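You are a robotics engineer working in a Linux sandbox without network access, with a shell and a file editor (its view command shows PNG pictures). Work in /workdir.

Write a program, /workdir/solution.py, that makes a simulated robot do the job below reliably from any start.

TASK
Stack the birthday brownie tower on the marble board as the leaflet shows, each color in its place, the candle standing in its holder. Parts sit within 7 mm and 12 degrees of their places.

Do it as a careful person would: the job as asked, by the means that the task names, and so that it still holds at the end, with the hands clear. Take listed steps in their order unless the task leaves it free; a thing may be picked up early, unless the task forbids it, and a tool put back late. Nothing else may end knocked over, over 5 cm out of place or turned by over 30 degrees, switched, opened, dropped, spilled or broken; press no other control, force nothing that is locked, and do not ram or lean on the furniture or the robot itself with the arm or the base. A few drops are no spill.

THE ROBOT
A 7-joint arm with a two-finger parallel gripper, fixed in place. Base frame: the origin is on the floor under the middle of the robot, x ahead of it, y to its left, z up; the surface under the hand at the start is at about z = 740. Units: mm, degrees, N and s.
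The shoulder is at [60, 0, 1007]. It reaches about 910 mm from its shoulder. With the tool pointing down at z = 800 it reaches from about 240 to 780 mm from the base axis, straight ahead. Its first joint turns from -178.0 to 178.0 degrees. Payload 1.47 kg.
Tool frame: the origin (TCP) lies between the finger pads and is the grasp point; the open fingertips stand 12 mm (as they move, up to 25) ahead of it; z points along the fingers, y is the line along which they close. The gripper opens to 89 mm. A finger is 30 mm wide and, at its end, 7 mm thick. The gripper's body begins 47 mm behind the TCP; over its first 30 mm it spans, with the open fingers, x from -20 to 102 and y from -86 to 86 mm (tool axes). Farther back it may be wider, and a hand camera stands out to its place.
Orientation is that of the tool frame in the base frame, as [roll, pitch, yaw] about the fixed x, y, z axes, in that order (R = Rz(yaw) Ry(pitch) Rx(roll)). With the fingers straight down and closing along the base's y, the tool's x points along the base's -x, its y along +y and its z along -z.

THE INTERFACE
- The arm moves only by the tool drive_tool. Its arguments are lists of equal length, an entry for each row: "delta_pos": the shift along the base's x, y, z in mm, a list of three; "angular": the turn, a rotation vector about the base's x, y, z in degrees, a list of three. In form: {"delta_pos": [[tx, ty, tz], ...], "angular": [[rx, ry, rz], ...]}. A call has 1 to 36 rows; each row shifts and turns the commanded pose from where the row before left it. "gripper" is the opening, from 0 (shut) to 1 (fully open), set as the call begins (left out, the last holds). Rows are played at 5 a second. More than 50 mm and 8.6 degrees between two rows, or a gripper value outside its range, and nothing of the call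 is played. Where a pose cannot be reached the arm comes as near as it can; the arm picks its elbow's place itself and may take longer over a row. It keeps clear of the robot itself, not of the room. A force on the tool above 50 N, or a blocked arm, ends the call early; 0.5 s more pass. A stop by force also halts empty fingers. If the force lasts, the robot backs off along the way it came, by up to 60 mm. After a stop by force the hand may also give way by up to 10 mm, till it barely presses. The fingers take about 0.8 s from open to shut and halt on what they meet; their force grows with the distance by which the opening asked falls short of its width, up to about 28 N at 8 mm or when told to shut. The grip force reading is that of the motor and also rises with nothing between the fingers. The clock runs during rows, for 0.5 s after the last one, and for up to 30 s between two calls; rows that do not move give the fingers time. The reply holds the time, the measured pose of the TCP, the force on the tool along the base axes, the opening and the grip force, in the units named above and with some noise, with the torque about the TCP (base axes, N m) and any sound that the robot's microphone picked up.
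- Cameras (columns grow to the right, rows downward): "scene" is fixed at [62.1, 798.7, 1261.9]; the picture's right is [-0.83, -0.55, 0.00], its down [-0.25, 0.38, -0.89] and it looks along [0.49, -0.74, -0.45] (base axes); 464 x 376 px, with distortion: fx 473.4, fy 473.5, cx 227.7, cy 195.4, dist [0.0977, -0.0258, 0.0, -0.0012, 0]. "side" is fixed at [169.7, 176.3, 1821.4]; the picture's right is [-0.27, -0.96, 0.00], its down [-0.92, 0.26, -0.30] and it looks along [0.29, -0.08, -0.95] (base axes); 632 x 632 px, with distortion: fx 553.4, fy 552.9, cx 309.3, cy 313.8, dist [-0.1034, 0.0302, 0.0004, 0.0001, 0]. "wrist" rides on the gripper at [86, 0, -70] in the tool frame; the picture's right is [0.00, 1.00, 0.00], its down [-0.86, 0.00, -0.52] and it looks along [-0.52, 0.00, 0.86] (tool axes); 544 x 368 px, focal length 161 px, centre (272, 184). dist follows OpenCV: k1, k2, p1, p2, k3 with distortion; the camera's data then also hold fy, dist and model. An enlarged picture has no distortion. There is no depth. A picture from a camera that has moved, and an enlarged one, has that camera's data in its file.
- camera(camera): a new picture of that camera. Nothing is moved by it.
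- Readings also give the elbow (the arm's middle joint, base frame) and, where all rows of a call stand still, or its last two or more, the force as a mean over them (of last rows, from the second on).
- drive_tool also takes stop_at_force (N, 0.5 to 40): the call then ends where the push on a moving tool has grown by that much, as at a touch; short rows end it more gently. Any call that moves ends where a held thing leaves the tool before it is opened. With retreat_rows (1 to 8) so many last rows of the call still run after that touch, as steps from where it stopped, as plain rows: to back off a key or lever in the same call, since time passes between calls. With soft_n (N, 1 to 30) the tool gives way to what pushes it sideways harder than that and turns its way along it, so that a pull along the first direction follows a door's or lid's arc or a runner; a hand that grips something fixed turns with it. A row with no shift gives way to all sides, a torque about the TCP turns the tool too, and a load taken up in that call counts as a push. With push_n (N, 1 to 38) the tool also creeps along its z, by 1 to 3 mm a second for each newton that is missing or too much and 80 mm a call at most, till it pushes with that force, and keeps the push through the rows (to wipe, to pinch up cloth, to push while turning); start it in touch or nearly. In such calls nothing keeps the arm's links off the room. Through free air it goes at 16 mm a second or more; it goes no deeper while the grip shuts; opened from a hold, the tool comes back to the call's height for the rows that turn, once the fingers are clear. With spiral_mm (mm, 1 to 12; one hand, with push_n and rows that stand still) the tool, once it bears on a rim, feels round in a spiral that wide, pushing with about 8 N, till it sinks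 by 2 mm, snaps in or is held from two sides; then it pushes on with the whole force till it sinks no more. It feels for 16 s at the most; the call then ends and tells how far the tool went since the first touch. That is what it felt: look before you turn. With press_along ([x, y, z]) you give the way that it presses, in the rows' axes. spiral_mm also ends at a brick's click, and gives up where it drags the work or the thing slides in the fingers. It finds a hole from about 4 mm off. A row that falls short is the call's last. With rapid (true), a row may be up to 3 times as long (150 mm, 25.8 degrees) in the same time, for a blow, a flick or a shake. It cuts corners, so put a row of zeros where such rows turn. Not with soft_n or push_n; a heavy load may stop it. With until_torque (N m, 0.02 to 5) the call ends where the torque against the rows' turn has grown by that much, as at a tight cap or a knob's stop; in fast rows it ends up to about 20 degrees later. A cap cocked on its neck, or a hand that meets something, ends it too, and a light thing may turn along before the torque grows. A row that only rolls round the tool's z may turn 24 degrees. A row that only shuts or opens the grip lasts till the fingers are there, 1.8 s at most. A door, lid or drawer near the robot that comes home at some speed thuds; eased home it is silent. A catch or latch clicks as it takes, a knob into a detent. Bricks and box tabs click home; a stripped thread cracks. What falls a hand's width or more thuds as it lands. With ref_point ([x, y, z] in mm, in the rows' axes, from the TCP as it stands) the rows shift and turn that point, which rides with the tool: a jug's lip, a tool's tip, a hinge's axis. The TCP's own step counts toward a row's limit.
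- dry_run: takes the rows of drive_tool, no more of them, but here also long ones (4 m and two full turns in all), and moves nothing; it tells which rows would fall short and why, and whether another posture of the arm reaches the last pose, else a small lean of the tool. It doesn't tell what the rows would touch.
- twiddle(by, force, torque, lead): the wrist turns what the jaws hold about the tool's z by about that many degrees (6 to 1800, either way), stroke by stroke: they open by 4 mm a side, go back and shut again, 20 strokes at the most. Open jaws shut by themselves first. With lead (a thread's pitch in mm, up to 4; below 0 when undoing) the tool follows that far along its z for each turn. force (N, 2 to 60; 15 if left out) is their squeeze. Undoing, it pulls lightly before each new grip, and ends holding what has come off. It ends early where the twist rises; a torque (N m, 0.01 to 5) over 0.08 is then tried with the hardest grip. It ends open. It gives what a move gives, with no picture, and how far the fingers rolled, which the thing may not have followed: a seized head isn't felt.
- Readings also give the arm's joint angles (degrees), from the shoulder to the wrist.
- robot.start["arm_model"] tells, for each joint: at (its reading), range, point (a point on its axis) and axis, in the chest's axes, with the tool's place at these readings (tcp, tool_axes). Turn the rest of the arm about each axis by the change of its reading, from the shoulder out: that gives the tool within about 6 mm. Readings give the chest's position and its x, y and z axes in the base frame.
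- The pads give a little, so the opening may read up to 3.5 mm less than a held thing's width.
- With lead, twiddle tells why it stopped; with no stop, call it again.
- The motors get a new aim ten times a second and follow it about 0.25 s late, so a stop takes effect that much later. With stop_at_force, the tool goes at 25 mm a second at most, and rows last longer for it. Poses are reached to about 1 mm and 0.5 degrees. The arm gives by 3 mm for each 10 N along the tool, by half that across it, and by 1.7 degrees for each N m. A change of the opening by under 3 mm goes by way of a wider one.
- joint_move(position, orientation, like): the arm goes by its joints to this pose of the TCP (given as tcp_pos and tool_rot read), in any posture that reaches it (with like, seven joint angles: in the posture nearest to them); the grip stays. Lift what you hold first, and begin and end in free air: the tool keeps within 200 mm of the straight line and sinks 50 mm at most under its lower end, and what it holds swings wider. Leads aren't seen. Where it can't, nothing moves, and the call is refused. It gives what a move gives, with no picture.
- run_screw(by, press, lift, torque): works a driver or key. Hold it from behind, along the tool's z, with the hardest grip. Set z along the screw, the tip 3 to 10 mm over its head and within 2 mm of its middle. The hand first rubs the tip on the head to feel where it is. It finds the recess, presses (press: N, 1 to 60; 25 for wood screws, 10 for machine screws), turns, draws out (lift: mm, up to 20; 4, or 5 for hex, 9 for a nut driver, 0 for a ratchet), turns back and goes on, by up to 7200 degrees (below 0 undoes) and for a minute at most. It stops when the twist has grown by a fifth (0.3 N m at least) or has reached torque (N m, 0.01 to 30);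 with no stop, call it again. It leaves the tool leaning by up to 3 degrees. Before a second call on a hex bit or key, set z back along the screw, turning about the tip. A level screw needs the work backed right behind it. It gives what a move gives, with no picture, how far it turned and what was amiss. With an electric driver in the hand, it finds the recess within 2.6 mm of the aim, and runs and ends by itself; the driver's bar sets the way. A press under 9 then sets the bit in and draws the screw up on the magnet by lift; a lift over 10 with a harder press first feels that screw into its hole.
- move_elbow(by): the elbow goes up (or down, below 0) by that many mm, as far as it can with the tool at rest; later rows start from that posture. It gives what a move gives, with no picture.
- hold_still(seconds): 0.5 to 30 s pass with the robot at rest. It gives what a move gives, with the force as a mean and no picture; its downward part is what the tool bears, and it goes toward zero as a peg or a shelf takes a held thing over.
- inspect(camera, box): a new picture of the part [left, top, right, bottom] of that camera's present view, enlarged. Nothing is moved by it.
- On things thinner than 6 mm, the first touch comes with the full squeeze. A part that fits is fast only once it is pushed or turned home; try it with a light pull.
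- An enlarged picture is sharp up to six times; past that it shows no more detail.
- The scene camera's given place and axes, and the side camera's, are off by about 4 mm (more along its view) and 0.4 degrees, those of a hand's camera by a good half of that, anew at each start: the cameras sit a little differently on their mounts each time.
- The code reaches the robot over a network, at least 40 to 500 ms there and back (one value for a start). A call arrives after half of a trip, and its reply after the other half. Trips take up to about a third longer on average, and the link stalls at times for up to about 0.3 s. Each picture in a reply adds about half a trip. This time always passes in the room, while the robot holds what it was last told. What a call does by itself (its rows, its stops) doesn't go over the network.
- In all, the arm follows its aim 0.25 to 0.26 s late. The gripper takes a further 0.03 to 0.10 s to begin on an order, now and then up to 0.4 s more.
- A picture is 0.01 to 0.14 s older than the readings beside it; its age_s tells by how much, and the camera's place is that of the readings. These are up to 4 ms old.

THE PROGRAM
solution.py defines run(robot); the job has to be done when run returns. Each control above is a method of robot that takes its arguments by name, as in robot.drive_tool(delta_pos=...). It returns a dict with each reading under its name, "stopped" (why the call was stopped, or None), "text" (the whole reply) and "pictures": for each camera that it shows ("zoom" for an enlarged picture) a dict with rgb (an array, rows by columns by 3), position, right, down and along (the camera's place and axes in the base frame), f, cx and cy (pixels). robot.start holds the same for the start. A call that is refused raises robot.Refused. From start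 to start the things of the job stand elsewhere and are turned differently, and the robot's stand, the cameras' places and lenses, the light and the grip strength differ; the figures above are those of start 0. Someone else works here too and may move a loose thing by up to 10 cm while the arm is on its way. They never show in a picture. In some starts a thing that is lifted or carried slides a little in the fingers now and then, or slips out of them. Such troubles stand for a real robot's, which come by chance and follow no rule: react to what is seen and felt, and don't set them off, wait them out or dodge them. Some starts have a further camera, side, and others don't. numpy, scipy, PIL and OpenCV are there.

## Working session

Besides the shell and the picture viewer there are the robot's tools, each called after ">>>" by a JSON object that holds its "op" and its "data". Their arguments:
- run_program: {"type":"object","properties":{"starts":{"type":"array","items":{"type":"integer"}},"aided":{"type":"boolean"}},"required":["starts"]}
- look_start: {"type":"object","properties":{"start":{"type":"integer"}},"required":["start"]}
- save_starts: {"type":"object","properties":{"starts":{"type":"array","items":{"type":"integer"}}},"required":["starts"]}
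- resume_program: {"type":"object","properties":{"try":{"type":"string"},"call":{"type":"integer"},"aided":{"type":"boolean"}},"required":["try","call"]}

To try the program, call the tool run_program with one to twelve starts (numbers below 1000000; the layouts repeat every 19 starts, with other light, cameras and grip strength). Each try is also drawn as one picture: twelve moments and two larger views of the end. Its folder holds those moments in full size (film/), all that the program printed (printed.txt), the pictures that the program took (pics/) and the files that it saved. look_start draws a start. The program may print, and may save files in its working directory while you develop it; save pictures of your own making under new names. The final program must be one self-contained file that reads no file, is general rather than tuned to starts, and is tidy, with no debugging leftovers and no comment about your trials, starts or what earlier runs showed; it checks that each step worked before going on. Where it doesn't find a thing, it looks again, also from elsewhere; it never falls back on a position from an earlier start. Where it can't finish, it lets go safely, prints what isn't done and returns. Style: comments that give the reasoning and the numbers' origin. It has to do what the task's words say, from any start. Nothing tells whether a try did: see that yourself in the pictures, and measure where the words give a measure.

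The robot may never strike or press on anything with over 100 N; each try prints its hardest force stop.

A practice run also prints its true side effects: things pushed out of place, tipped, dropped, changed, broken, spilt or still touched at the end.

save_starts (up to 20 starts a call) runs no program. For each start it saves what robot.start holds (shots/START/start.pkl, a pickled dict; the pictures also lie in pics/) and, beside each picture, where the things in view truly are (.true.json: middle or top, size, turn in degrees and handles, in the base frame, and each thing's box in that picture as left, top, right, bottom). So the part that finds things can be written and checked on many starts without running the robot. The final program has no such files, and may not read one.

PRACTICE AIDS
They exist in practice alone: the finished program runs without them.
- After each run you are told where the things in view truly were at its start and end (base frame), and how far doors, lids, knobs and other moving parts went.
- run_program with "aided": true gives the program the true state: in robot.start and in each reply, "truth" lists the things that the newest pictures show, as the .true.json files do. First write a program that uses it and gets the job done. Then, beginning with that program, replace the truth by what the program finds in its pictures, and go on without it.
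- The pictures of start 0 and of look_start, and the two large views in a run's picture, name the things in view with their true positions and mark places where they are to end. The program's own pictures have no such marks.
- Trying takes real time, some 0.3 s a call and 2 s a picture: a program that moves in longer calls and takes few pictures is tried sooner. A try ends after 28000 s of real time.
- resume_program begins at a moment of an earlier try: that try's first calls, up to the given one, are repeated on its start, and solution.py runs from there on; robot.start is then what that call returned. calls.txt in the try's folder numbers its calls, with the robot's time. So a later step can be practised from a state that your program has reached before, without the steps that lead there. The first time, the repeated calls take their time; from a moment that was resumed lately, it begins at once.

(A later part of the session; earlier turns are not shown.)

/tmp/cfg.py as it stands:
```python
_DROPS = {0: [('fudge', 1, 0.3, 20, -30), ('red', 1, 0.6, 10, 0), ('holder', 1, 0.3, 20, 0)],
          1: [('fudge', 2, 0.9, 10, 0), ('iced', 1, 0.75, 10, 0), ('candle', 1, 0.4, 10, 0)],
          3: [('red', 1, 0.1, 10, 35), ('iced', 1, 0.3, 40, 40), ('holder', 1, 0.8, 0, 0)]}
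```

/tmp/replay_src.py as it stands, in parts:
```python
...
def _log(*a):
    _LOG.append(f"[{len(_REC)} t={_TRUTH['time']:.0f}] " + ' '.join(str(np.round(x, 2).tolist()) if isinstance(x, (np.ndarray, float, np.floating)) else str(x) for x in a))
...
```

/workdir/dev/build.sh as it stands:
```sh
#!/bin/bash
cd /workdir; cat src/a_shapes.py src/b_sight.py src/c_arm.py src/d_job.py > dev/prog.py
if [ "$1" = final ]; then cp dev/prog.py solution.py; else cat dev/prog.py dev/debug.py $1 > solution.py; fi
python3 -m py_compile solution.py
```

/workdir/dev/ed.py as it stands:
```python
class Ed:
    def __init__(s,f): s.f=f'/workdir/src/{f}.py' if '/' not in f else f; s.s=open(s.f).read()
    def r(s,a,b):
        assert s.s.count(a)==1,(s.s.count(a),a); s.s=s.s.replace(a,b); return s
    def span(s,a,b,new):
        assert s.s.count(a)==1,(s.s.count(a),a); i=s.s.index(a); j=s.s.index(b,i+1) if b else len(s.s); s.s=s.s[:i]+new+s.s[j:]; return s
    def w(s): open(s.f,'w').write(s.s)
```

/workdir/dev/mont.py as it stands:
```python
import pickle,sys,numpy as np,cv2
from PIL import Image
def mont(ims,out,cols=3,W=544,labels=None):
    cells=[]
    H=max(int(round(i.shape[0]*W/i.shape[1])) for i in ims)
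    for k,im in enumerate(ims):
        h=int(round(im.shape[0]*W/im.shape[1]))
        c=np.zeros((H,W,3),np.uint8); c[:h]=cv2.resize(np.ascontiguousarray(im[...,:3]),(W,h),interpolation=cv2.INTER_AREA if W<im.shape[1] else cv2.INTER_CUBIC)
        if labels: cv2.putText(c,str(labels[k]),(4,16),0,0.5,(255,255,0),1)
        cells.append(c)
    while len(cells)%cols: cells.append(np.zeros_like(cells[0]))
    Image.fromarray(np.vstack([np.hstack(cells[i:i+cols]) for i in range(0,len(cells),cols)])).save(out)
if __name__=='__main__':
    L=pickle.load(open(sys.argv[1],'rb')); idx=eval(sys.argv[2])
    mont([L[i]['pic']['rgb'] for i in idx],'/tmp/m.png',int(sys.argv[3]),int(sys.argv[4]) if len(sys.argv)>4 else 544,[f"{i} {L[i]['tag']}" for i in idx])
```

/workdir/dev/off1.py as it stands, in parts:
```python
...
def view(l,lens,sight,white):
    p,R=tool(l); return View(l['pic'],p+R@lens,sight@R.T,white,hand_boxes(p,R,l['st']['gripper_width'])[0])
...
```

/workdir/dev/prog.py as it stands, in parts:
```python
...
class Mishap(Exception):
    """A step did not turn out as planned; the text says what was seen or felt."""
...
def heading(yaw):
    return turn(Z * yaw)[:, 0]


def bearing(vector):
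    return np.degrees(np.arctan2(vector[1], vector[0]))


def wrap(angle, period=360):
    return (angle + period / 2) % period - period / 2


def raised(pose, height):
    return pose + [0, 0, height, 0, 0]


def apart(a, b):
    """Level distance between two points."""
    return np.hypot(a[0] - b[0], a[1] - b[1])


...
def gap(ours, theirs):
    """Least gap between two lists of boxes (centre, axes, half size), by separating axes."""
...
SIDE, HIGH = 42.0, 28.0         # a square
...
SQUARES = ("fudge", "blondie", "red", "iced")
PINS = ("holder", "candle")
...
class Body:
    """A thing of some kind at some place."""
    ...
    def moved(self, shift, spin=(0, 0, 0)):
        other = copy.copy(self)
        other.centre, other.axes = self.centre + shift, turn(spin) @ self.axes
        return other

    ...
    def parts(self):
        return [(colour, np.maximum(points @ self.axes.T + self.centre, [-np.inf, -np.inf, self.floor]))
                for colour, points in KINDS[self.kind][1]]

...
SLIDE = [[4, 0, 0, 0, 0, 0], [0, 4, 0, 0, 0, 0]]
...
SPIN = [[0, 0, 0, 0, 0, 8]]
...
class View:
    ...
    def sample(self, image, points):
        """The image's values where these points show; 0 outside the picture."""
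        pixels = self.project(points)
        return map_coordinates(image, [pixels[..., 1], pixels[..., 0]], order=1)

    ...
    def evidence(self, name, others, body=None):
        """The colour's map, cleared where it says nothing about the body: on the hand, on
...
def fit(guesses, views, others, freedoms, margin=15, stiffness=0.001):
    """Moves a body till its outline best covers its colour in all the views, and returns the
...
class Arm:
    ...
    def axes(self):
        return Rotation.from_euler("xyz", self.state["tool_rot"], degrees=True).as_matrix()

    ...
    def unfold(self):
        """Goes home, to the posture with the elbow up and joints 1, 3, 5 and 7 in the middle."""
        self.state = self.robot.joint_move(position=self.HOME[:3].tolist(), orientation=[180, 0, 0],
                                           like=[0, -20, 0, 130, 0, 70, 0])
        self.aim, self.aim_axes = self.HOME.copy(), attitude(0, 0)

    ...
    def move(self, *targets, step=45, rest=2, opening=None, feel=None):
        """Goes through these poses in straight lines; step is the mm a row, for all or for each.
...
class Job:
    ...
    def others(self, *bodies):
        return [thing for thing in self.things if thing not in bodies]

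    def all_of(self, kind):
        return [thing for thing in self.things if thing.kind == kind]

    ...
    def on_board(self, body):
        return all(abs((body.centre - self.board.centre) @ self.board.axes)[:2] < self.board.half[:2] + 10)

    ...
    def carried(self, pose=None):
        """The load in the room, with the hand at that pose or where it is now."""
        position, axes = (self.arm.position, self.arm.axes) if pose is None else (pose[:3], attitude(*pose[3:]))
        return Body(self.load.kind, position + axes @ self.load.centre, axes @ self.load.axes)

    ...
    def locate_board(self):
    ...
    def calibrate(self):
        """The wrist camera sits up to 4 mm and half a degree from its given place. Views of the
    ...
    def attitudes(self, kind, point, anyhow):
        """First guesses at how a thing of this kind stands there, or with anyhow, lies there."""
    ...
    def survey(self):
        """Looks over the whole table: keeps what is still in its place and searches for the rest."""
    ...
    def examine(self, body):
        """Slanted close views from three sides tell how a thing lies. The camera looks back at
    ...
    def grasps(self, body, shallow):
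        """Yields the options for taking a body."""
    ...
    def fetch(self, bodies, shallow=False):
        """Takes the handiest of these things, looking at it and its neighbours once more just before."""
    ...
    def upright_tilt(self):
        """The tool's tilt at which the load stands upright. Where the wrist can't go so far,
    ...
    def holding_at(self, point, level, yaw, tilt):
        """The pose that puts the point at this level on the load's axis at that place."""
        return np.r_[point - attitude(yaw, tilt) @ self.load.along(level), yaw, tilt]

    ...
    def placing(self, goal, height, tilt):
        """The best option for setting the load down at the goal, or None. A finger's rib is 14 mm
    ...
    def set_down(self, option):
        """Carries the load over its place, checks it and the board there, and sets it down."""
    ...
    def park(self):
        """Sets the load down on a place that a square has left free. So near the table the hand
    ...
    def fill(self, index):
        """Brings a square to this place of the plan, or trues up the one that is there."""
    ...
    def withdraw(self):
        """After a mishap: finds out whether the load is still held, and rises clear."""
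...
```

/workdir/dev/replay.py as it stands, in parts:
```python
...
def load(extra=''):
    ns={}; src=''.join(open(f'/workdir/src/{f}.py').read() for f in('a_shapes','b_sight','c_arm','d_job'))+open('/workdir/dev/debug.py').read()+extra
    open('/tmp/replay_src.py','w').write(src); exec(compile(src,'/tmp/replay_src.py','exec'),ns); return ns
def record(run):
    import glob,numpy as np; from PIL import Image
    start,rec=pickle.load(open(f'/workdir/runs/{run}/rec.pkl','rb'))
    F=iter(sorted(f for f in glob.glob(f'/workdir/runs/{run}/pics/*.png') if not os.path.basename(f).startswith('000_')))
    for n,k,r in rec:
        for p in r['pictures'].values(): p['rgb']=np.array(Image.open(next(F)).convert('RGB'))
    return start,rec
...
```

>>> {"op": "run_program", "data": {"starts": [114,115,117], "aided": true}}

```text
start 114: the program ran to its end; ended at 515 s after 321 calls; force stops 0; side effects: none; picture: runs/019_start114/film.png
truly, at the start (base frame, mm): marble board middle [584.0, 3.0, 749.0], turned -91.0 degrees; fudge brownie middle [457.0, 292.0, 758.0], turned -101.0 degrees; blondie middle [648.0, -344.0, 758.0], turned -76.0 degrees; blondie middle [482.0, 436.0, 758.0], turned -98.0 degrees; blondie middle [557.0, -291.0, 758.0], turned -79.0 degrees; blondie middle [520.0, 208.0, 758.0], turned -103.0 degrees; fudge brownie middle [613.0, -202.0, 758.0], turned -73.0 degrees; fudge brownie middle [545.0, 351.0, 758.0], turned -98.0 degrees; fudge brownie middle [574.0, -362.0, 758.0], turned -76.0 degrees; fudge brownie middle [470.0, 364.0, 758.0], turned -96.0 degrees; red velvet square middle [591.0, -433.0, 758.0], turned -76.0 degrees; fudge brownie middle [532.0, 280.0, 758.0], turned -95.0 degrees; fudge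 brownie middle [630.0, -273.0, 758.0], turned -79.0 degrees; red velvet square middle [539.0, -220.0, 758.0], turned -76.0 degrees; iced square middle [445.0, 220.0, 758.0], turned -100.0 degrees; candle holder middle [788.0, -157.0, 762.0], turned -93.0 degrees
truly, at the end (base frame, mm): marble board middle [584.0, 3.0, 749.0], turned -91.0 degrees; fudge brownie middle [457.0, 292.0, 758.0], turned -101.0 degrees; blondie middle [648.0, -344.0, 758.0], turned -76.0 degrees; blondie middle [482.0, 436.0, 758.0], turned -98.0 degrees; blondie middle [557.0, -291.0, 758.0], turned -79.0 degrees; blondie middle [520.0, 208.0, 758.0], turned -103.0 degrees; fudge brownie middle [555.0, -26.0, 772.0], turned -1.0 degrees; fudge brownie middle [545.0, 351.0, 758.0], turned -98.0 degrees; fudge brownie middle [574.0, -362.0, 758.0], turned -76.0 degrees; fudge brownie middle [470.0, 364.0, 758.0], turned -96.0 degrees; red velvet square middle [557.0, 35.0, 772.0], turned -90.0 degrees; fudge brownie middle [613.0, 31.0, 772.0], turned -90.0 degrees; fudge brownie middle [631.0, -273.0, 758.0], turned -79.0 degrees; red velvet square middle [612.0, -27.0, 772.0], turned -90.0 degrees; iced square middle [583.0, 3.0, 800.0], turned -91.0 degrees; candle holder middle [583.0, 2.0, 814.0], turned 70.0 degrees
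Looking again: test drop
Looking again: test drop
Looking again: test drop
The tower stands, with holder and candle.
off: 0.0 1.0 1.0 3.2 1.0 1.4
calls 320 t 514 cpu 12

start 115: the program ran to its end; ended at 584 s after 375 calls; force stops 0; side effects: none; picture: runs/019_start115/film.png
truly, at the start (base frame, mm): marble board middle [587.0, -4.0, 749.0], turned -90.0 degrees; fudge brownie middle [502.0, 280.0, 758.0], turned -90.0 degrees; blondie middle [614.0, -374.0, 758.0], turned -96.0 degrees; blondie middle [498.0, 426.0, 758.0], turned -87.0 degrees; blondie middle [547.0, -292.0, 758.0], turned -99.0 degrees; blondie middle [579.0, 208.0, 758.0], turned -92.0 degrees; fudge brownie middle [631.0, -228.0, 758.0], turned -94.0 degrees; fudge brownie middle [576.0, 354.0, 758.0], turned -87.0 degrees; fudge brownie middle [538.0, -365.0, 758.0], turned -96.0 degrees; fudge brownie middle [500.0, 353.0, 758.0], turned -85.0 degrees; red velvet square middle [530.0, -437.0, 758.0], turned -96.0 degrees; fudge brownie middle [578.0, 281.0, 758.0], turned -84.0 degrees; fudge brownie middle [622.0, -301.0, 758.0], turned -100.0 degrees; red velvet square middle [555.0, -220.0, 758.0], turned -96.0 degrees; iced square middle [504.0, 207.0, 758.0], turned -89.0 degrees; candle holder middle [802.0, -157.0, 762.0], turned -64.0 degrees
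truly, at the end (base frame, mm): marble board middle [587.0, -4.0, 749.0], turned -90.0 degrees; fudge brownie middle [502.0, 280.0, 758.0], turned -90.0 degrees; blondie middle [614.0, -374.0, 758.0], turned -96.0 degrees; blondie middle [498.0, 426.0, 758.0], turned -87.0 degrees; blondie middle [547.0, -292.0, 758.0], turned -99.0 degrees; blondie middle [579.0, 208.0, 758.0], turned -92.0 degrees; fudge brownie middle [615.0, 25.0, 772.0], turned -90.0 degrees; fudge brownie middle [576.0, 354.0, 758.0], turned -87.0 degrees; fudge brownie middle [538.0, -365.0, 758.0], turned -96.0 degrees; fudge brownie middle [500.0, 353.0, 758.0], turned -85.0 degrees; red velvet square middle [559.0, 27.0, 772.0], turned -90.0 degrees; fudge brownie middle [578.0, 281.0, 758.0], turned -84.0 degrees; fudge brownie middle [560.0, -33.0, 772.0], turned -90.0 degrees; red velvet square middle [617.0, -32.0, 772.0], turned -180.0 degrees; iced square middle [540.0, 136.0, 754.0], turned 89.0 degrees; candle holder middle [802.0, -157.0, 762.0], turned -64.0 degrees
Looking again: the fudge is no longer where it was
Looking again: test drop
Looking again: test drop
Looking again: no iced square is to be seen
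Looking again: no iced square is to be seen
Looking again: no iced square is to be seen
Looking again: no iced square is to be seen
Looking again: no iced square is to be seen
Looking again: no iced square is to be seen
Looking again: no iced square is to be seen
Looking again: no iced square is to be seen
Looking again: no iced square is to be seen
Looking again: no iced square is to be seen
Not done: iced square at (0, 0) of layer 2; holder; candle
off: 0.7 1.6 1.6 2.5 154.7/tilt180 269.0
calls 374 t 584 cpu 30

start 117: the program ran to its end; ended at 767 s after 389 calls; force stops 0; side effects: none; picture: runs/019_start117/film.png
truly, at the start (base frame, mm): marble board middle [618.0, 16.0, 749.0], turned -88.0 degrees; fudge brownie middle [537.0, 274.0, 758.0], turned -73.0 degrees; blondie middle [578.0, -333.0, 758.0], turned -68.0 degrees; blondie middle [491.0, 412.0, 758.0], turned -70.0 degrees; blondie middle [480.0, -294.0, 758.0], turned -70.0 degrees; blondie middle [632.0, 228.0, 758.0], turned -75.0 degrees; fudge brownie middle [522.0, -198.0, 758.0], turned -65.0 degrees; fudge brownie middle [586.0, 367.0, 758.0], turned -70.0 degrees; fudge brownie middle [507.0, -362.0, 758.0], turned -68.0 degrees; fudge brownie middle [514.0, 343.0, 758.0], turned -68.0 degrees; red velvet square middle [535.0, -430.0, 758.0], turned -67.0 degrees; fudge brownie middle [609.0, 298.0, 758.0], turned -67.0 degrees; fudge brownie middle [550.0, -266.0, 758.0], turned -71.0 degrees; red velvet square middle [452.0, -227.0, 758.0], turned -67.0 degrees; iced square middle [560.0, 204.0, 758.0], turned -72.0 degrees; candle holder middle [834.0, -130.0, 762.0], turned -95.0 degrees
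truly, at the end (base frame, mm): marble board middle [618.0, 16.0, 749.0], turned -88.0 degrees; fudge brownie middle [537.0, 274.0, 758.0], turned -73.0 degrees; blondie middle [578.0, -333.0, 758.0], turned -68.0 degrees; blondie middle [491.0, 412.0, 758.0], turned -70.0 degrees; blondie middle [480.0, -294.0, 758.0], turned -70.0 degrees; blondie middle [632.0, 228.0, 758.0], turned -75.0 degrees; fudge brownie middle [591.0, -14.0, 772.0], turned 2.0 degrees; fudge brownie middle [586.0, 367.0, 758.0], turned -70.0 degrees; fudge brownie middle [507.0, -362.0, 758.0], turned -68.0 degrees; fudge brownie middle [514.0, 343.0, 758.0], turned -68.0 degrees; red velvet square middle [589.0, 46.0, 772.0], turned 2.0 degrees; fudge brownie middle [644.0, 45.0, 772.0], turned -88.0 degrees; fudge brownie middle [504.0, -213.0, 758.0], turned -73.0 degrees; red velvet square middle [650.0, -11.0, 772.0], turned 2.0 degrees; iced square middle [694.0, 151.0, 754.0], turned -96.0 degrees; candle holder middle [834.0, -130.0, 762.0], turned -95.0 degrees
Looking again: test drop
Looking again: a red square of the tower is out of place
Looking again: test drop
Looking again: no iced square is to be seen
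Looking again: no iced square is to be seen
Looking again: no iced square is to be seen
Looking again: no iced square is to be seen
Looking again: no iced square is to be seen
Looking again: no iced square is to be seen
Looking again: no iced square is to be seen
Looking again: no iced square is to be seen
Looking again: no iced square is to be seen
Looking again: no iced square is to be seen
Not done: iced square at (0, 0) of layer 2; holder; candle
off: 1.6 2.6/tilt180 0.7 2.6 161.6/8deg/tilt180 265.8
calls 388 t 766 cpu 34
```

```bash
cd /workdir; grep -n "DROP\|fit examine\|fit search\|!!\|park\|\] fill" runs/019_start117/trace.txt | sed -n '1,200p' | awk -F: '$1>0' | cut -d: -f2- | grep -v "^\[[0-9] \|^\[[12][0-9] " | cut -c1-170 | head -48
```

```text
[37 t=71] fill 1
[47 t=88] ## DROP red [468.6, -205.1, 826.9]
[47 t=88] !! fill test drop
[57 t=109]    fit search stand [831.9, -156.1, 751.6] yaw 86.0 lean 0.0 m 0.75 s 0.65 d [3.9, 16.9, 0.0] 
[57 t=109]    fit search stand [831.9, -155.0, 751.6] yaw 85.4 lean 0.0 m 0.74 s 0.66 d [3.9, -18.0, 0.0] 
[57 t=109]    fit search stand [831.3, -156.0, 751.6] yaw 85.3 lean 0.0 m 0.70 s 0.70 d [30.3, 2.0, 0.0] 
[57 t=109]    fit search stand [831.6, -154.1, 751.6] yaw 85.0 lean 0.0 m 0.70 s 0.70 d [33.6, -26.1, 0.0] 
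[57 t=109]    fit search red [446.1, -211.6, 758.6] yaw -12.3 lean 0.0 m 0.81 s 0.47 d [-6.9, 3.4, 0.0] err [-6.9, -0.6, -6.4] -2.3 tilt 90
[59 t=113] fill 1
[76 t=143] fill 2
[91 t=167] fill 3
[109 t=199] !! check_tower a red square of the tower is out of place
[119 t=217]    fit search stand [831.9, -156.3, 751.6] yaw 85.9 lean 0.0 m 0.75 s 0.65 d [3.9, 16.7, 0.0] 
[119 t=217]    fit search stand [831.8, -155.4, 751.6] yaw 84.7 lean 0.0 m 0.78 s 0.63 d [0.8, -18.4, 0.0] 
[119 t=217]    fit search stand [831.6, -155.9, 751.6] yaw 85.0 lean 0.0 m 0.74 s 0.67 d [30.6, 2.1, 0.0] 
[119 t=217]    fit search stand [832.0, -154.2, 751.6] yaw 85.0 lean 0.0 m 0.70 s 0.70 d [31.0, -26.2, 0.0] 
[119 t=217]    fit search fudge [504.1, -215.0, 758.6] yaw 18.2 lean 0.0 m 0.91 s 0.62 d [3.1, 0.0, 0.0] err [0.1, -2.0, 0.6] 1.2 tilt 0
[119 t=217]    fit search red [648.6, -13.6, 772.6] yaw 5.9 lean 0.0 m 0.72 s 0.96 d [0.6, 6.4, 0.0] err [1.6, 5.4, -6.4] 3.9 tilt 90
[119 t=217]    fit search red [648.5, -13.8, 772.6] yaw 6.2 lean 0.0 m 0.73 s 0.93 d [-17.5, 30.2, 0.0] err [1.5, 5.2, -6.4] 4.2 tilt 90
[119 t=217]    fit search red [648.5, -13.4, 772.6] yaw 6.9 lean 0.0 m 0.72 s 0.94 d [-17.5, -17.4, 0.0] err [1.5, 5.6, -6.4] 4.9 tilt 90
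[119 t=217]    fit search red [648.6, -13.8, 772.6] yaw 6.5 lean 0.0 m 0.73 s 0.97 d [18.6, 30.2, 0.0] err [1.6, 5.2, -6.4] 4.5 tilt 90
[128 t=233]    fit examine red [645.8, -19.4, 781.2] yaw 2.1 lean 6.9 m 0.81 s 1.04 d [-2.8, -5.6, 8.6] err [-1.2, -0.4, 2.2] 0.1 tilt 90
[128 t=233]    fit examine red [646.3, -19.3, 779.7] yaw -154.0 lean 89.4 m 0.96 s 0.91 d [-2.4, -5.5, 7.1] err [-0.7, -0.3, 0.7] 24.0 tilt 90
[130 t=237] fill 1
[137 t=251] park
[155 t=285]    fit examine red [605.2, 297.0, 758.6] yaw 22.9 lean 1.8 m 0.97 s 0.92 d [-3.6, -1.3, -6.2] err [0.2, -0.0, 0.6] 0.9 tilt 180
[155 t=285]    fit examine red [605.2, 296.9, 758.6] yaw 22.9 lean 0.0 m 0.98 s 0.99 d [-0.0, -0.1, -0.0] err [0.2, -0.1, 0.6] 0.9 tilt 180
[155 t=285] fill 1
[174 t=320] fill 4
[184 t=337] ## DROP iced [579.4, 147.3, 860.8]
[184 t=337] !! fill test drop
[194 t=358]    fit search stand [832.1, -156.6, 751.6] yaw 85.9 lean 0.0 m 0.75 s 0.65 d [4.1, 16.4, 0.0] 
[194 t=358]    fit search stand [832.5, -155.3, 751.6] yaw 85.1 lean 0.0 m 0.78 s 0.63 d [4.5, -18.3, 0.0] 
[194 t=358]    fit search stand [832.4, -156.0, 751.6] yaw 85.3 lean 0.0 m 0.73 s 0.67 d [31.4, 2.0, 0.0] 
[194 t=358]    fit search stand [831.9, -154.8, 751.6] yaw 85.6 lean 0.0 m 0.70 s 0.70 d [33.9, -26.8, 0.0] 
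[194 t=358]    fit search iced [687.4, 106.3, 758.6] yaw 33.1 lean 0.0 m 0.08 s 0.12 d [-2.6, -44.7, 0.0] err [-6.6, -44.7, 4.6] 39.1 tilt 180
[194 t=358]    fit search iced [655.3, 240.6, 758.6] yaw 63.9 lean 0.0 m 0.17 s 0.20 d [-10.7, 68.6, 0.0] err [-38.7, 89.6, 4.6] -20.1 tilt 180
[194 t=358]    fit search iced [684.8, 105.8, 758.6] yaw 36.8 lean 0.0 m 0.07 s 0.12 d [12.8, -21.2, 0.0] err [-9.2, -45.2, 4.6] 42.8 tilt 180
[194 t=358]    fit search iced [692.7, 112.5, 758.6] yaw 72.1 lean 0.0 m 0.15 s 0.20 d [-27.3, -38.5, 0.0] err [-1.3, -38.5, 4.6] -11.9 tilt 180
[198 t=369]    fit search iced [691.7, 112.4, 758.6] yaw 1.9 lean 0.0 m 0.17 s 0.20 d [1.7, -41.6, 0.0] err [-2.3, -38.6, 4.6] 7.9 tilt 180
[198 t=369]    fit search iced [651.1, 225.9, 758.6] yaw -12.9 lean 0.0 m 0.25 s 0.24 d [-11.9, 56.9, 0.0] err [-42.9, 74.9, 4.6] -6.9 tilt 180
[198 t=369]    fit search iced [692.0, 114.1, 758.6] yaw 55.1 lean 0.0 m 0.14 s 0.19 d [-28.0, -36.9, 0.0] err [-2.0, -36.9, 4.6] -28.9 tilt 180
[198 t=369]    fit search iced [650.3, 219.0, 758.6] yaw 12.2 lean 0.0 m 0.27 s 0.37 d [17.3, 41.0, 0.0] err [-43.7, 68.0, 4.6] 18.2 tilt 180
[202 t=378]    fit search iced [692.0, 112.2, 758.6] yaw -3.7 lean 0.0 m 0.23 s 0.18 d [-1.0, -38.8, 0.0] err [-2.0, -38.8, 4.6] 2.3 tilt 180
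[202 t=378]    fit search iced [653.6, 223.0, 758.6] yaw 67.5 lean 0.0 m 0.24 s 0.25 d [-15.4, 54.0, 0.0] err [-40.4, 72.0, 4.6] -16.5 tilt 180
[202 t=378]    fit search iced [692.0, 112.4, 758.6] yaw 87.4 lean 0.0 m 0.23 s 0.18 d [-31.0, -38.6, 0.0] err [-2.0, -38.6, 4.6] 3.4 tilt 180
[202 t=378]    fit search iced [829.0, -76.9, 758.6] yaw 42.8 lean 0.0 m 0.29 s 0.23 d [-8.0, 27.1, 0.0] err [135.0, -227.9, 4.6] -41.2 tilt 180
[204 t=382] fill 4
```

```bash
cd /workdir; python3 - <<'E'
import sys; sys.path.insert(0,'dev')
from mont import mont
from replay import record
s,rec=record('019_start117')
P={i+1:list(r['pictures'].values())[0]['rgb'] for i,(n,k,r) in enumerate(rec) if r.get('pictures')}
ks=[k for k in P if 120<=k<=128 or 146<=k<=155 or 172<=k<=174 or 190<=k<=198]
print(ks)
mont([P[k] for k in ks[:12]],'/tmp/m.png',3,520,ks[:12])
E
```

```text
[122, 125, 128, 149, 152, 155, 172, 174, 190, 192, 194, 196, 198]
```

View /tmp/m.png

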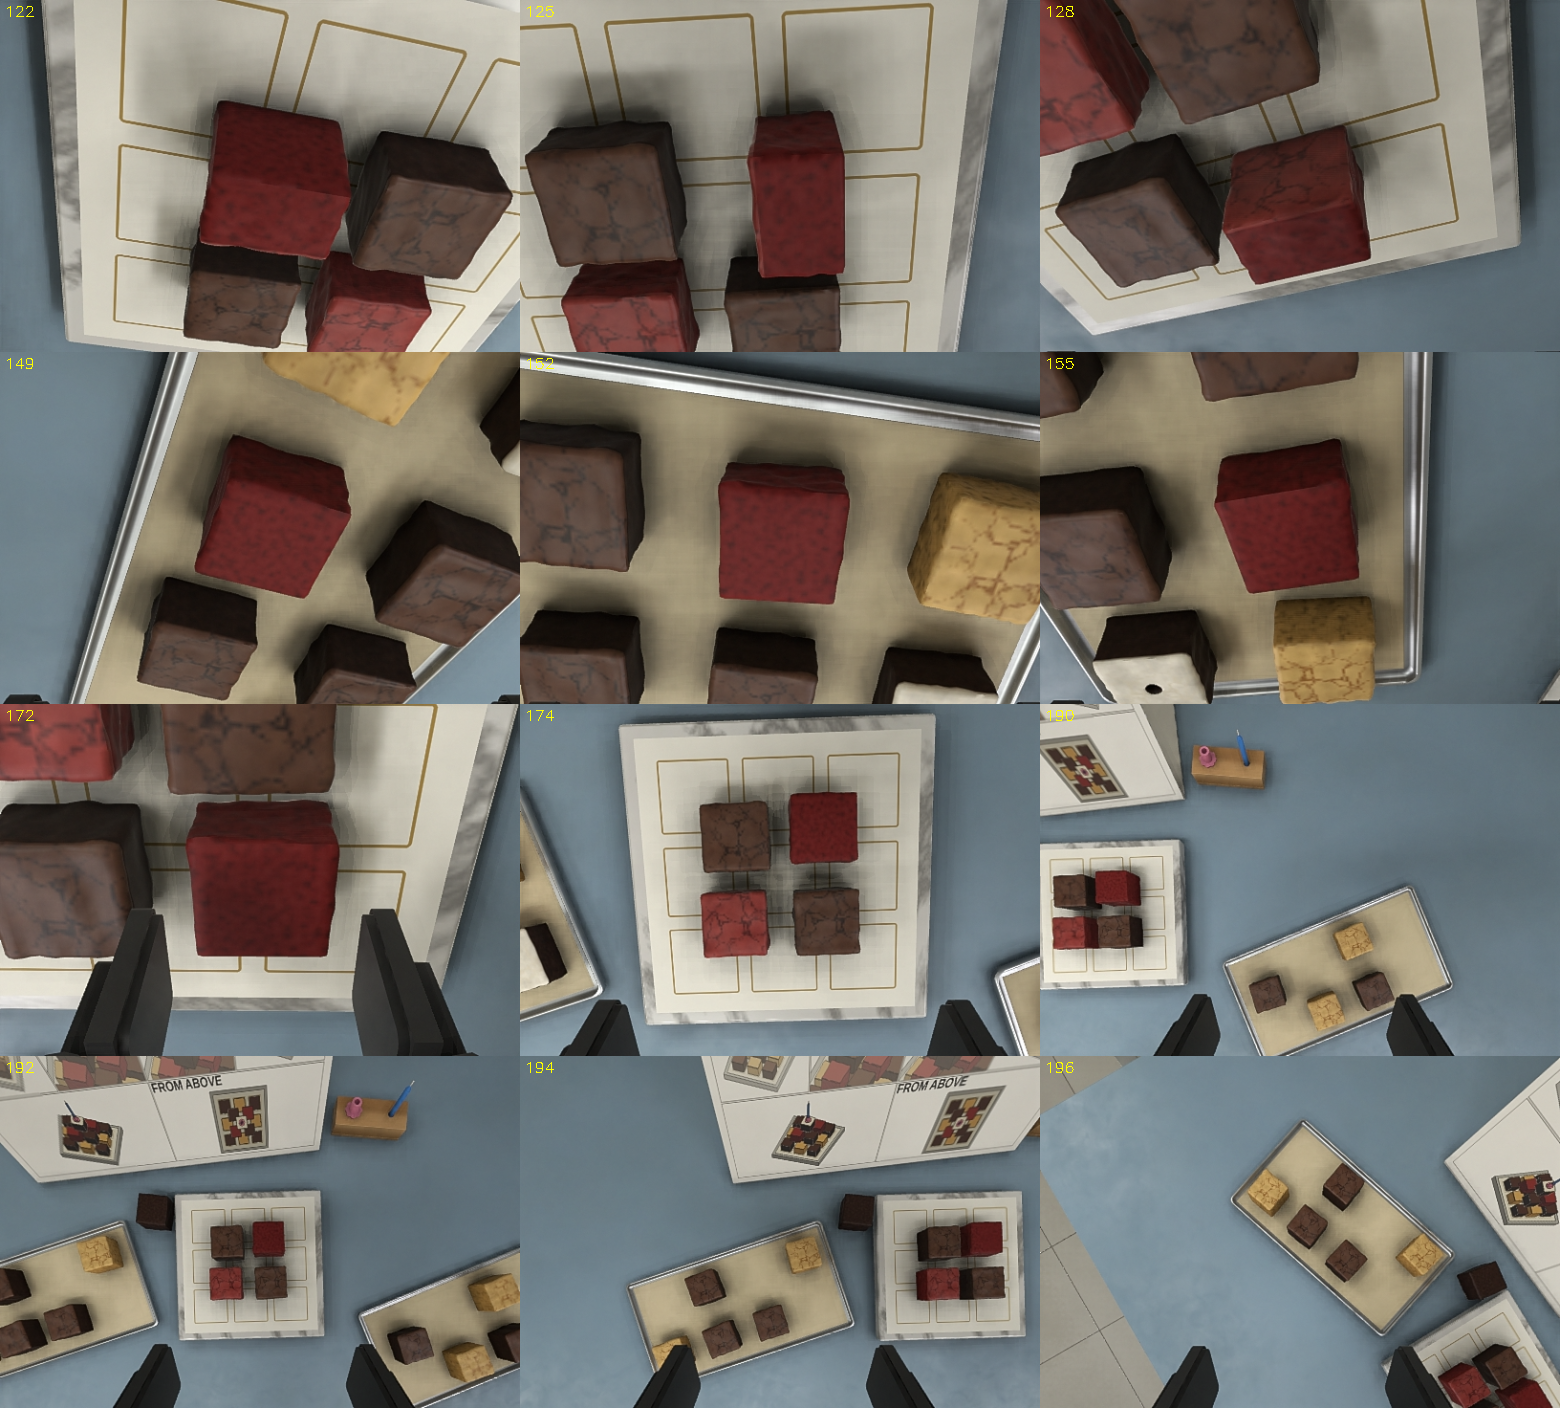

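```bash
cd /workdir
cat > /tmp/e.py <<'E'
import sys; sys.path.insert(0,'/workdir/dev')
from ed import Ed
a=Ed('a_shapes')
a.r('''        """Angle from upright. A plain square is the same either way up."""
        up = self.axes[2, 2]
        return np.degrees(np.arccos(min(1.0, up if self.kind in ("iced",) + PINS else abs(up))))''','''        """Angle from upright."""
        return np.degrees(np.arccos(np.clip(self.axes[2, 2], -1, 1)))''')
a.w()
b=Ed('b_sight')
b.r('''    "dark": lambda''','''    "table": lambda u, v, light: (-0.15 - u - v, u + v + 0.6),
    "dark": lambda''')
b.w()
e=Ed('d_job')
e.r('''    CEILING = 1130.0
''','''    CEILING = 1130.0
    TILTS = (-30, 40)           # beyond these, the camera or the wrist comes too near the table
''')
e.r("        self.vacant = []        # flat places from which a square was taken\n","        self.bare = []          # places on the bare table, where a thing can be set aside\n")
e.r('''        if body.kind in PINS:
            arm.move(raised(arm.aim, 24), step=6, rest=0)   # straight up, out of its hole
        elif body.lean < 5 and body.bottom < self.table + 8 and apart(body.centre, self.board.centre) > 180:
            self.vacant.append(body)
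''','''        if body.kind in PINS:
            arm.move(raised(arm.aim, 24), step=6, rest=0)   # straight up, out of its hole
''')
e.r("if thing.lean < 10 and thing.kind != \"candle\"","if abs(thing.axes[2, 2]) > 0.98 and thing.kind != \"candle\"")
e.r('''            body = fit(self.attitudes(kind, point, False), views, self.things, SLIDE + SPIN, margin=40)
            if best is None or body.match > best.match:
                best = body
            if body.match > 0.8:
                body.sure = not self.on_board(body)
                break
        return best if best and best.match > 0.4 else None
''','''            for anyhow in (False, True):
                body = fit(self.attitudes(kind, point, anyhow), views, self.things, SLIDE + SPIN, margin=40)
                if body.match > (0.7 if kind == "stand" else 0.8):
                    # At first all lies as it was laid out. What turns up later may have tumbled.
                    body.sure = kind == "stand" or not (anyhow or self.bare)
                    return body
                if body.match > (best.match if best else 0.4):
                    best = body
        return best

    def find_bare(self, views):
        """The places within easy reach that have only table for 50 mm around."""
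        patch = np.array([(x, y, 0) for x in range(-50, 51, 10) for y in range(-50, 51, 10)])
        spots = [np.array([x, y, self.table]) for x in range(380, 720, 30) for y in range(-420, 421, 30) if np.hypot(x, y) < 720]
        votes = [view.evidence("table", []) for view in views]
        return [Body("fudge", spot + Z * HIGH / 2, self.board.axes) for spot in spots
                if np.max([view.sample(vote, spot + patch) for view, vote in zip(views, votes)], axis=0).mean() > 0.9]
''')
e.r('''        for thing in self.others():
            if thing.kind in SQUARES + PINS and self.on_board(thing) and not thing.sure:''','''        self.bare = self.bare or self.find_bare(views)
        for thing in self.others():
            if thing.kind in SQUARES + PINS and self.on_board(thing) and not thing.sure:''')
e.r('''        if found.lean < 6:
            # So small''','''        if body.kind in SQUARES[:3] and crust_side(found, views, body.axes[:, 2]) < 0:
            found.axes = found.axes * [1, -1, -1]
        if found.lean < 6:
            # So small''')
e.span('''        best, tilts = (25,''','''    def grasps(''','''        best, tilts = (25, (25, 33, 41, 10, 0, -10, -20, -30)) if pin else (0, (0, 15, 30, -15, -30))
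        for yaw, tilt in itertools.product(yaws, tilts):
            slant = np.degrees(np.arctan2(up @ heading(yaw), up[2]))
            upright = wrap(tilt + slant)
            # The others can be turned step by step, but the candle has to get there in one go.
            if body.kind != "candle" or -35 < upright < 95:
                awkward = abs(tilt - best) + 2 * abs(upright - best) + abs(upright - np.clip(upright, *self.TILTS))
                yield (awkward + abs(yaw - bearing(body.centre)) / 8 + abs(yaw - self.arm.aim[3]) / 15
                       + 30 * (abs(yaw) > 135)), yaw, tilt, slant

''')
e.span('''    def upright_tilt(self):''','''    def holding_at(''','''    def upright_tilt(self):
        """The tool's tilt at which the load stands upright."""
        up = self.load.axes[:, 2]
        return np.degrees(np.arctan2(up[0], -up[2]))

''')
e.span('''    def park(self):''','''    def fill(''','''    def park(self):
        """Sets the load down on the roomiest bare place, turned as far towards upright as the hand
        can tilt. A square that then still leans on its edge settles on the nearest face."""
        tilt = np.clip(self.upright_tilt(), *self.TILTS)
        hanging = self.carried(np.r_[0, 0, 0, 0, tilt])
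        height = hanging.centre[2] - min(points[:, 2].min() for _, points in hanging.parts())
        boxes = [thing.box for thing in self.things]
        for spot in sorted(self.bare, key=lambda spot: apart(spot.centre, self.board.centre) / 3 - min(gap([spot.box], boxes), 100))[:12]:
            option = self.placing(spot.moved(Z * (height - HIGH / 2)), 35, tilt)
            if option:
                return self.set_down(option)
        raise Mishap("no free place to set the load down")

''')
e.r("if gap([goal.moved(Z * 4).box], [thing.box for thing in self.things]) < 0.5:","if gap([goal.moved(Z * 4).box], [thing.box for thing in self.things]) < 1:")
e.w()
b=Ed('b_sight')
b.r('''def peaks(''','''def crust_side(square, views, expected):
    return square.axes[:, 2] @ expected


def peaks(''').w()
E
python3 /tmp/e.py
cat > dev/flip.py <<'E'

# dev only: tumble squares to collect face pictures
def _work(self):
    self.arm.unfold(); self.locate_board(); self.calibrate(); self.survey()
    _log('bare', [np.round(s.centre[:2]).astype(int).tolist() for s in self.bare])
    for kind in ('fudge', 'blondie', 'red'):
        try:
            done = [t for t in self.all_of(kind) if not getattr(t, 'old', 0)]
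            self.fetch(done); self.park()
            b = self.things[-1]; self.examine(b)
            b.axes = b.axes * [1, -1, -1]
            for _ in range(3):
                self.fetch([b]); self.park(); b = self.things[-1]
                if b.lean < 10: break
            self.examine(b)
        except Mishap as m:
            print(m); self.withdraw(); self.survey()
Job.work = _work
_CAP = 500
E
dev/build.sh dev/flip.py
```

```text
(no output)
```

>>> {"op": "run_program", "data": {"starts": [120,126], "aided": true}}

```text
start 120: the program ran to its end; ended at 332 s after 237 calls; force stops 0; side effects: none; picture: runs/020_start120/film.png
truly, at the start (base frame, mm): marble board middle [582.0, 0.0, 749.0], turned -100.0 degrees; fudge brownie middle [553.0, 292.0, 758.0], turned -69.0 degrees; blondie middle [592.0, -335.0, 758.0], turned -76.0 degrees; blondie middle [497.0, 426.0, 758.0], turned -66.0 degrees; blondie middle [501.0, -283.0, 758.0], turned -78.0 degrees; blondie middle [652.0, 254.0, 758.0], turned -71.0 degrees; fudge brownie middle [557.0, -193.0, 758.0], turned -73.0 degrees; fudge brownie middle [595.0, 389.0, 758.0], turned -65.0 degrees; fudge brownie middle [518.0, -353.0, 758.0], turned -76.0 degrees; fudge brownie middle [525.0, 359.0, 758.0], turned -64.0 degrees; red velvet square middle [536.0, -424.0, 758.0], turned -76.0 degrees; fudge brownie middle [624.0, 321.0, 758.0], turned -62.0 degrees; fudge brownie middle [575.0, -264.0, 758.0], turned -79.0 degrees; red velvet square middle [483.0, -212.0, 758.0], turned -75.0 degrees; iced square middle [582.0, 225.0, 758.0], turned -67.0 degrees; candle holder middle [707.0, -209.0, 762.0], turned -80.0 degrees
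truly, at the end (base frame, mm): marble board middle [516.0, 1.0, 749.0], turned -100.0 degrees; fudge brownie middle [553.0, 292.0, 758.0], turned -69.0 degrees; blondie middle [592.0, -335.0, 758.0], turned -76.0 degrees; blondie middle [497.0, 426.0, 758.0], turned -66.0 degrees; blondie middle [501.0, -283.0, 758.0], turned -78.0 degrees; blondie middle [471.0, 210.0, 754.0], turned -10.0 degrees; fudge brownie middle [678.0, 151.0, 754.0], turned -7.0 degrees; fudge brownie middle [595.0, 389.0, 758.0], turned -65.0 degrees; fudge brownie middle [518.0, -353.0, 758.0], turned -76.0 degrees; fudge brownie middle [525.0, 359.0, 758.0], turned -64.0 degrees; red velvet square middle [536.0, -424.0, 758.0], turned -76.0 degrees; fudge brownie middle [624.0, 321.0, 758.0], turned -62.0 degrees; fudge brownie middle [575.0, -264.0, 758.0], turned -79.0 degrees; red velvet square middle [471.0, 150.0, 754.0], turned 170.0 degrees; iced square middle [582.0, 225.0, 758.0], turned -67.0 degrees; candle holder middle [707.0, -209.0, 762.0], turned -80.0 degrees
the red is no longer where it was
Not done: fudge square at (0, 0) of layer 1; blondie square at (1, 0) of layer 1; blondie square at (-1, 0) of layer 1; blondie square at (0, 1) of layer 1; blondie square at (0, -1) of layer 1; fudge square at (1, 1) of layer 1; fudge square at (1, -1) of layer 1; fudge square at (-1, 1) of layer 1; fudge square at (-1, -1) of layer 1; fudge square at (0.5, 0.5) of layer 2; red square at (0.5, -0.5) of layer 2; fudge square at (-0.5, -0.5) of layer 2; red square at (-0.5, 0.5) of layer 2; iced square at (0, 0) of layer 3; holder; candle
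off: 221.5/tilt180 241.8/tilt180 200.2/tilt180 163.4/tilt180 228.4/22deg 142.5/tilt180 199.9/21deg 225.2/tilt180 252.4/21deg 186.7/tilt180 199.7 262.2/21deg 126.7 243.8/33deg 294.9
calls 236 t 331 cpu 7

start 126: the program ran to its end; ended at 522 s after 290 calls; force stops 0; side effects: none; picture: runs/020_start126/film.png
truly, at the start (base frame, mm): marble board middle [629.0, 18.0, 749.0], turned -88.0 degrees; fudge brownie middle [612.0, 271.0, 758.0], turned -73.0 degrees; blondie middle [530.0, -357.0, 758.0], turned -110.0 degrees; blondie middle [566.0, 410.0, 758.0], turned -70.0 degrees; blondie middle [483.0, -262.0, 758.0], turned -112.0 degrees; blondie middle [707.0, 226.0, 758.0], turned -75.0 degrees; fudge brownie middle [579.0, -220.0, 758.0], turned -107.0 degrees; fudge brownie middle [661.0, 364.0, 758.0], turned -70.0 degrees; fudge brownie middle [458.0, -331.0, 758.0], turned -110.0 degrees; fudge brownie middle [589.0, 340.0, 758.0], turned -68.0 degrees; red velvet square middle [433.0, -400.0, 758.0], turned -109.0 degrees; fudge brownie middle [684.0, 295.0, 758.0], turned -67.0 degrees; fudge brownie middle [555.0, -288.0, 758.0], turned -113.0 degrees; red velvet square middle [508.0, -194.0, 758.0], turned -109.0 degrees; iced square middle [635.0, 202.0, 758.0], turned -72.0 degrees; candle holder middle [767.0, -167.0, 762.0], turned -73.0 degrees
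truly, at the end (base frame, mm): marble board middle [629.0, 18.0, 749.0], turned -88.0 degrees; fudge brownie middle [612.0, 271.0, 758.0], turned -73.0 degrees; blondie middle [530.0, -357.0, 758.0], turned -110.0 degrees; blondie middle [566.0, 410.0, 758.0], turned -70.0 degrees; blondie middle [483.0, -262.0, 758.0], turned -112.0 degrees; blondie middle [440.0, 121.0, 754.0], turned -88.0 degrees; fudge brownie middle [470.0, 229.0, 754.0], turned -179.0 degrees; fudge brownie middle [661.0, 364.0, 758.0], turned -70.0 degrees; fudge brownie middle [458.0, -331.0, 758.0], turned -110.0 degrees; fudge brownie middle [589.0, 340.0, 758.0], turned -68.0 degrees; red velvet square middle [433.0, -400.0, 758.0], turned -109.0 degrees; fudge brownie middle [684.0, 295.0, 758.0], turned -67.0 degrees; fudge brownie middle [555.0, -288.0, 758.0], turned -113.0 degrees; red velvet square middle [652.0, -150.0, 754.0], turned 0.0 degrees; iced square middle [635.0, 202.0, 758.0], turned -72.0 degrees; candle holder middle [767.0, -167.0, 762.0], turned -73.0 degrees
Not done: fudge square at (0, 0) of layer 1; blondie square at (1, 0) of layer 1; blondie square at (-1, 0) of layer 1; blondie square at (0, 1) of layer 1; blondie square at (0, -1) of layer 1; fudge square at (1, 1) of layer 1; fudge square at (1, -1) of layer 1; fudge square at (-1, 1) of layer 1; fudge square at (-1, -1) of layer 1; fudge square at (0.5, 0.5) of layer 2; red square at (0.5, -0.5) of layer 2; fudge square at (-0.5, -0.5) of layer 2; red square at (-0.5, 0.5) of layer 2; iced square at (0, 0) of layer 3; holder; candle
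off: 254.0/15deg 266.5/tilt180 169.6/tilt180 193.4/tilt180 249.8/tilt180 207.4/15deg 284.4/25deg 186.2/tilt180 248.2/25deg 231.7/15deg 148.0/tilt180 277.9/tilt180 207.6/tilt180 197.0/16deg 244.3
calls 289 t 521 cpu 7
```

```bash
cd /workdir; python3 - <<'E'
import pickle,numpy as np
s,rec=pickle.load(open('runs/020_start120/rec.pkl','rb')); last=None
for i,(n,k,r) in enumerate(rec):
    b=[t for t in r.get('truth',[]) if t['name']=='marble board']
    if b and r.get('pictures') and b[0]['centre']!=last: last=b[0]['centre']; print(i+1,n,r['t'],last,r['tcp_pos'])
E
grep -v "   j \|fit search\|dry" runs/020_start120/trace.txt | awk '{split($1,a,"["); if (a[2]>=150) print}' | cut -c1-160 | head -50
```

```text
[157 t=220]    fit examine blondie [456.9, 212.0, 761.3] yaw -8.9 lean 30.5 m 0.77 s 0.93 d [-13.8, 2.3, -1.4] err [-0.1, -0.0, 0.3] 1.1 tilt 90
[157 t=220]    fit examine blondie [457.4, 212.1, 761.3] yaw -72.0 lean 89.3 m 0.95 s 0.83 d [-13.3, 2.5, -1.4] err [0.4, 0.1, 0.3] 28.0 tilt 90
[157 t=220] fetch
[160 t=225]    fit refit blondie [457.0, 211.9, 760.4] yaw -72.3 lean 89.3 m 0.98 s 0.98 d [-0.3, -0.3, -0.9] err [0.0, -0.1, -0.6] 27.7 tilt 90
[164 t=231]   -> [460.6, 210.0, 781.9] [460.99, 211.21, 781.2, -9.39, -30.0] w 42.1 load [7.46, 0.0, 20.5] 59.15
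[164 t=231] park
[167 t=234]    fit measure_load blondie [470.1, 208.9, 792.4] yaw 170.2 lean 18.6 m 0.99 s 0.85 d [0.2, -0.0, -2.0] err [1.1, -0.1, -1.6] 0.2 tilt 160
[168 t=236] line_up [470.0, 210.0, 786.74] 0 1.0
[169 t=238]   -> [451.8, 213.3, 798.0] [451.67, 214.88, 796.96, -10.13, 40.0] w 42.1 load [7.46, 0.0, 20.5] 59.15
[169 t=238] lower 28.0
[170 t=240]   -> [451.7, 214.0, 771.1] [451.67, 214.88, 771.1, -10.13, 40.0] w 42.1 load [7.46, 0.0, 20.5] 59.15
[170 t=240] let_go 47.0
[172 t=244] examine blondie
[172 t=244] go_home
[183 t=258]    fit examine blondie [471.3, 210.2, 754.0] yaw 79.5 lean 1.1 m 0.98 s 0.96 d [0.9, -0.5, -6.2] err [0.3, 0.2, 0.0] -0.5 tilt 180
[183 t=258]    fit examine blondie [471.2, 210.2, 754.0] yaw 79.4 lean 0.0 m 0.99 s 0.99 d [-0.0, -0.1, 0.0] err [0.2, 0.2, 0.0] -0.6 tilt 180
[183 t=258] examine blondie
[192 t=271]    fit examine blondie [471.2, 210.3, 754.3] yaw -10.3 lean 1.0 m 0.98 s 1.00 d [-0.0, 0.1, 0.3] err [0.2, 0.3, 0.3] -0.3 tilt 180
[192 t=271]    fit examine blondie [471.2, 210.2, 754.4] yaw -10.6 lean 0.0 m 0.99 s 0.99 d [0.0, -0.0, 0.1] err [0.2, 0.2, 0.4] -0.6 tilt 180
[192 t=271] fetch
[195 t=275]    fit refit red [482.9, -211.4, 757.5] yaw 14.1 lean 0.0 m 0.97 s 0.97 d [0.0, -0.9, -0.3] err [-0.1, 0.6, -0.5] -0.9 tilt 0
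[195 t=275]    fit refit blondie [500.5, -282.5, 757.8] yaw 12.4 lean 0.0 m 0.97 s 0.95 d [0.1, -0.8, 0.0] err [-0.5, 0.5, -0.2] 0.4 tilt 0
[199 t=281]   -> [482.7, -212.9, 782.3] [482.88, -211.38, 781.49, 14.06, 0.0] w 41.9 load [0.59, 0.0, 24.8] -0.1
[199 t=281] park
[202 t=285]    fit measure_load red [469.0, 148.8, 788.1] yaw 80.1 lean 0.2 m 0.99 s 0.90 d [0.1, 0.8, -0.5] err [0.0, 0.8, -0.9] 0.1 tilt 0
[203 t=287] line_up [470.0, 150.0, 781.35] 0 1.0
[204 t=288]   -> [470.5, 150.7, 805.5] [471.72, 153.02, 805.01, -100.13, -0.1] w 41.9 load [0.59, 0.0, 24.8] -0.1
[204 t=288] lower 28.0
[205 t=291]   -> [470.7, 150.7, 778.5] [471.72, 153.02, 778.5, -100.13, -0.1] w 41.9 load [0.59, 0.0, 24.8] -0.1
[205 t=291] let_go 47.0
[208 t=294]    fit refit red [470.9, 150.8, 753.4] yaw -100.3 lean 0.0 m 0.98 s 0.98 d [0.3, 0.6, 0.0] err [-0.1, 0.8, -0.6] -0.3 tilt 0
[208 t=294] examine red
[217 t=304]    fit examine red [470.4, 150.3, 754.2] yaw -9.6 lean 2.1 m 0.97 s 0.98 d [-0.5, -0.5, 0.9] err [-0.6, 0.3, 0.2] 0.4 tilt 0
[217 t=304]    fit examine red [470.5, 150.3, 754.3] yaw -10.0 lean 0.0 m 0.97 s 0.97 d [0.1, -0.0, 0.0] err [-0.5, 0.3, 0.3] -0.0 tilt 0
[217 t=304] fetch
[220 t=307]    fit refit red [472.9, 160.6, 740.3] yaw 2.5 lean 180.0 m 0.79 s 0.45 d [2.4, 10.3, -13.9] err [1.9, 10.6, -13.7] 12.5 tilt 0
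[220 t=307] !! fetch the red is no longer where it was
[220 t=307] withdraw
[222 t=309] go_home
[224 t=314] survey
[230 t=322]    fit board_stays board [540.4, -2.0, 748.8] yaw -9.5 lean 0.0 m 0.86 s 0.89 d [-41.6, -1.7, 0.0] err [24.4, -3.0, -0.2] 0.5 tilt 0
[230 t=322] locate_board
[232 t=325]    fit find_board board [517.0, 1.9, 748.8] yaw -10.4 lean 0.0 m 0.99 s 0.97 d [-1.0, -0.1, 0.0] err [1.0, 0.9, -0.2] -0.4 tilt 0
[232 t=325]    fit locate_board board [516.9, 1.7, 748.8] yaw -10.3 lean 0.0 m 0.99 s 0.97 d [-0.1, -0.2, 0.0] err [0.9, 0.7, -0.2] -0.3 tilt 0
[232 t=325]    fit find_leaflet leaflet [924.9, 114.1, 828.4] yaw 3.3 lean 30.0 m 0.84 s 0.11 d [104.4, 14.1, 0.0] 
[232 t=325]    fit refit stand [711.5, -236.7, 750.8] yaw 102.6 lean 0.0 m 0.67 s 0.61 d [-0.2, 0.3, 0.0] 
[232 t=325]    fit refit fudge [573.6, -264.9, 757.8] yaw 9.6 lean 0.0 m 0.95 s 0.60 d [-0.2, -0.7, 0.0] err [-1.4, -0.9, -0.2] -1.4 tilt 0
[232 t=325]    fit refit blondie [500.3, -281.8, 757.8] yaw 11.8 lean 0.0 m 0.95 s 0.66 d [-0.2, -0.1, 0.0] err [-0.7, 1.2, -0.2] -0.2 tilt 0
[232 t=325]    fit refit blondie [591.0, -334.9, 757.8] yaw 14.0 lean 0.0 m 0.95 s 0.66 d [-0.4, -0.2, 0.0] err [-1.0, 0.1, -0.2] 0.0 tilt 0
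[232 t=325]    fit refit blondie [498.2, 427.1, 757.8] yaw 26.1 lean 0.0 m 0.98 s 0.20 d [-0.3, -0.0, 0.0] err [1.2, 1.1, -0.2] 2.1 tilt 0Traceback (most recent call last):
  File "<stdin>", line 5, in <module>
KeyError: 't'
```

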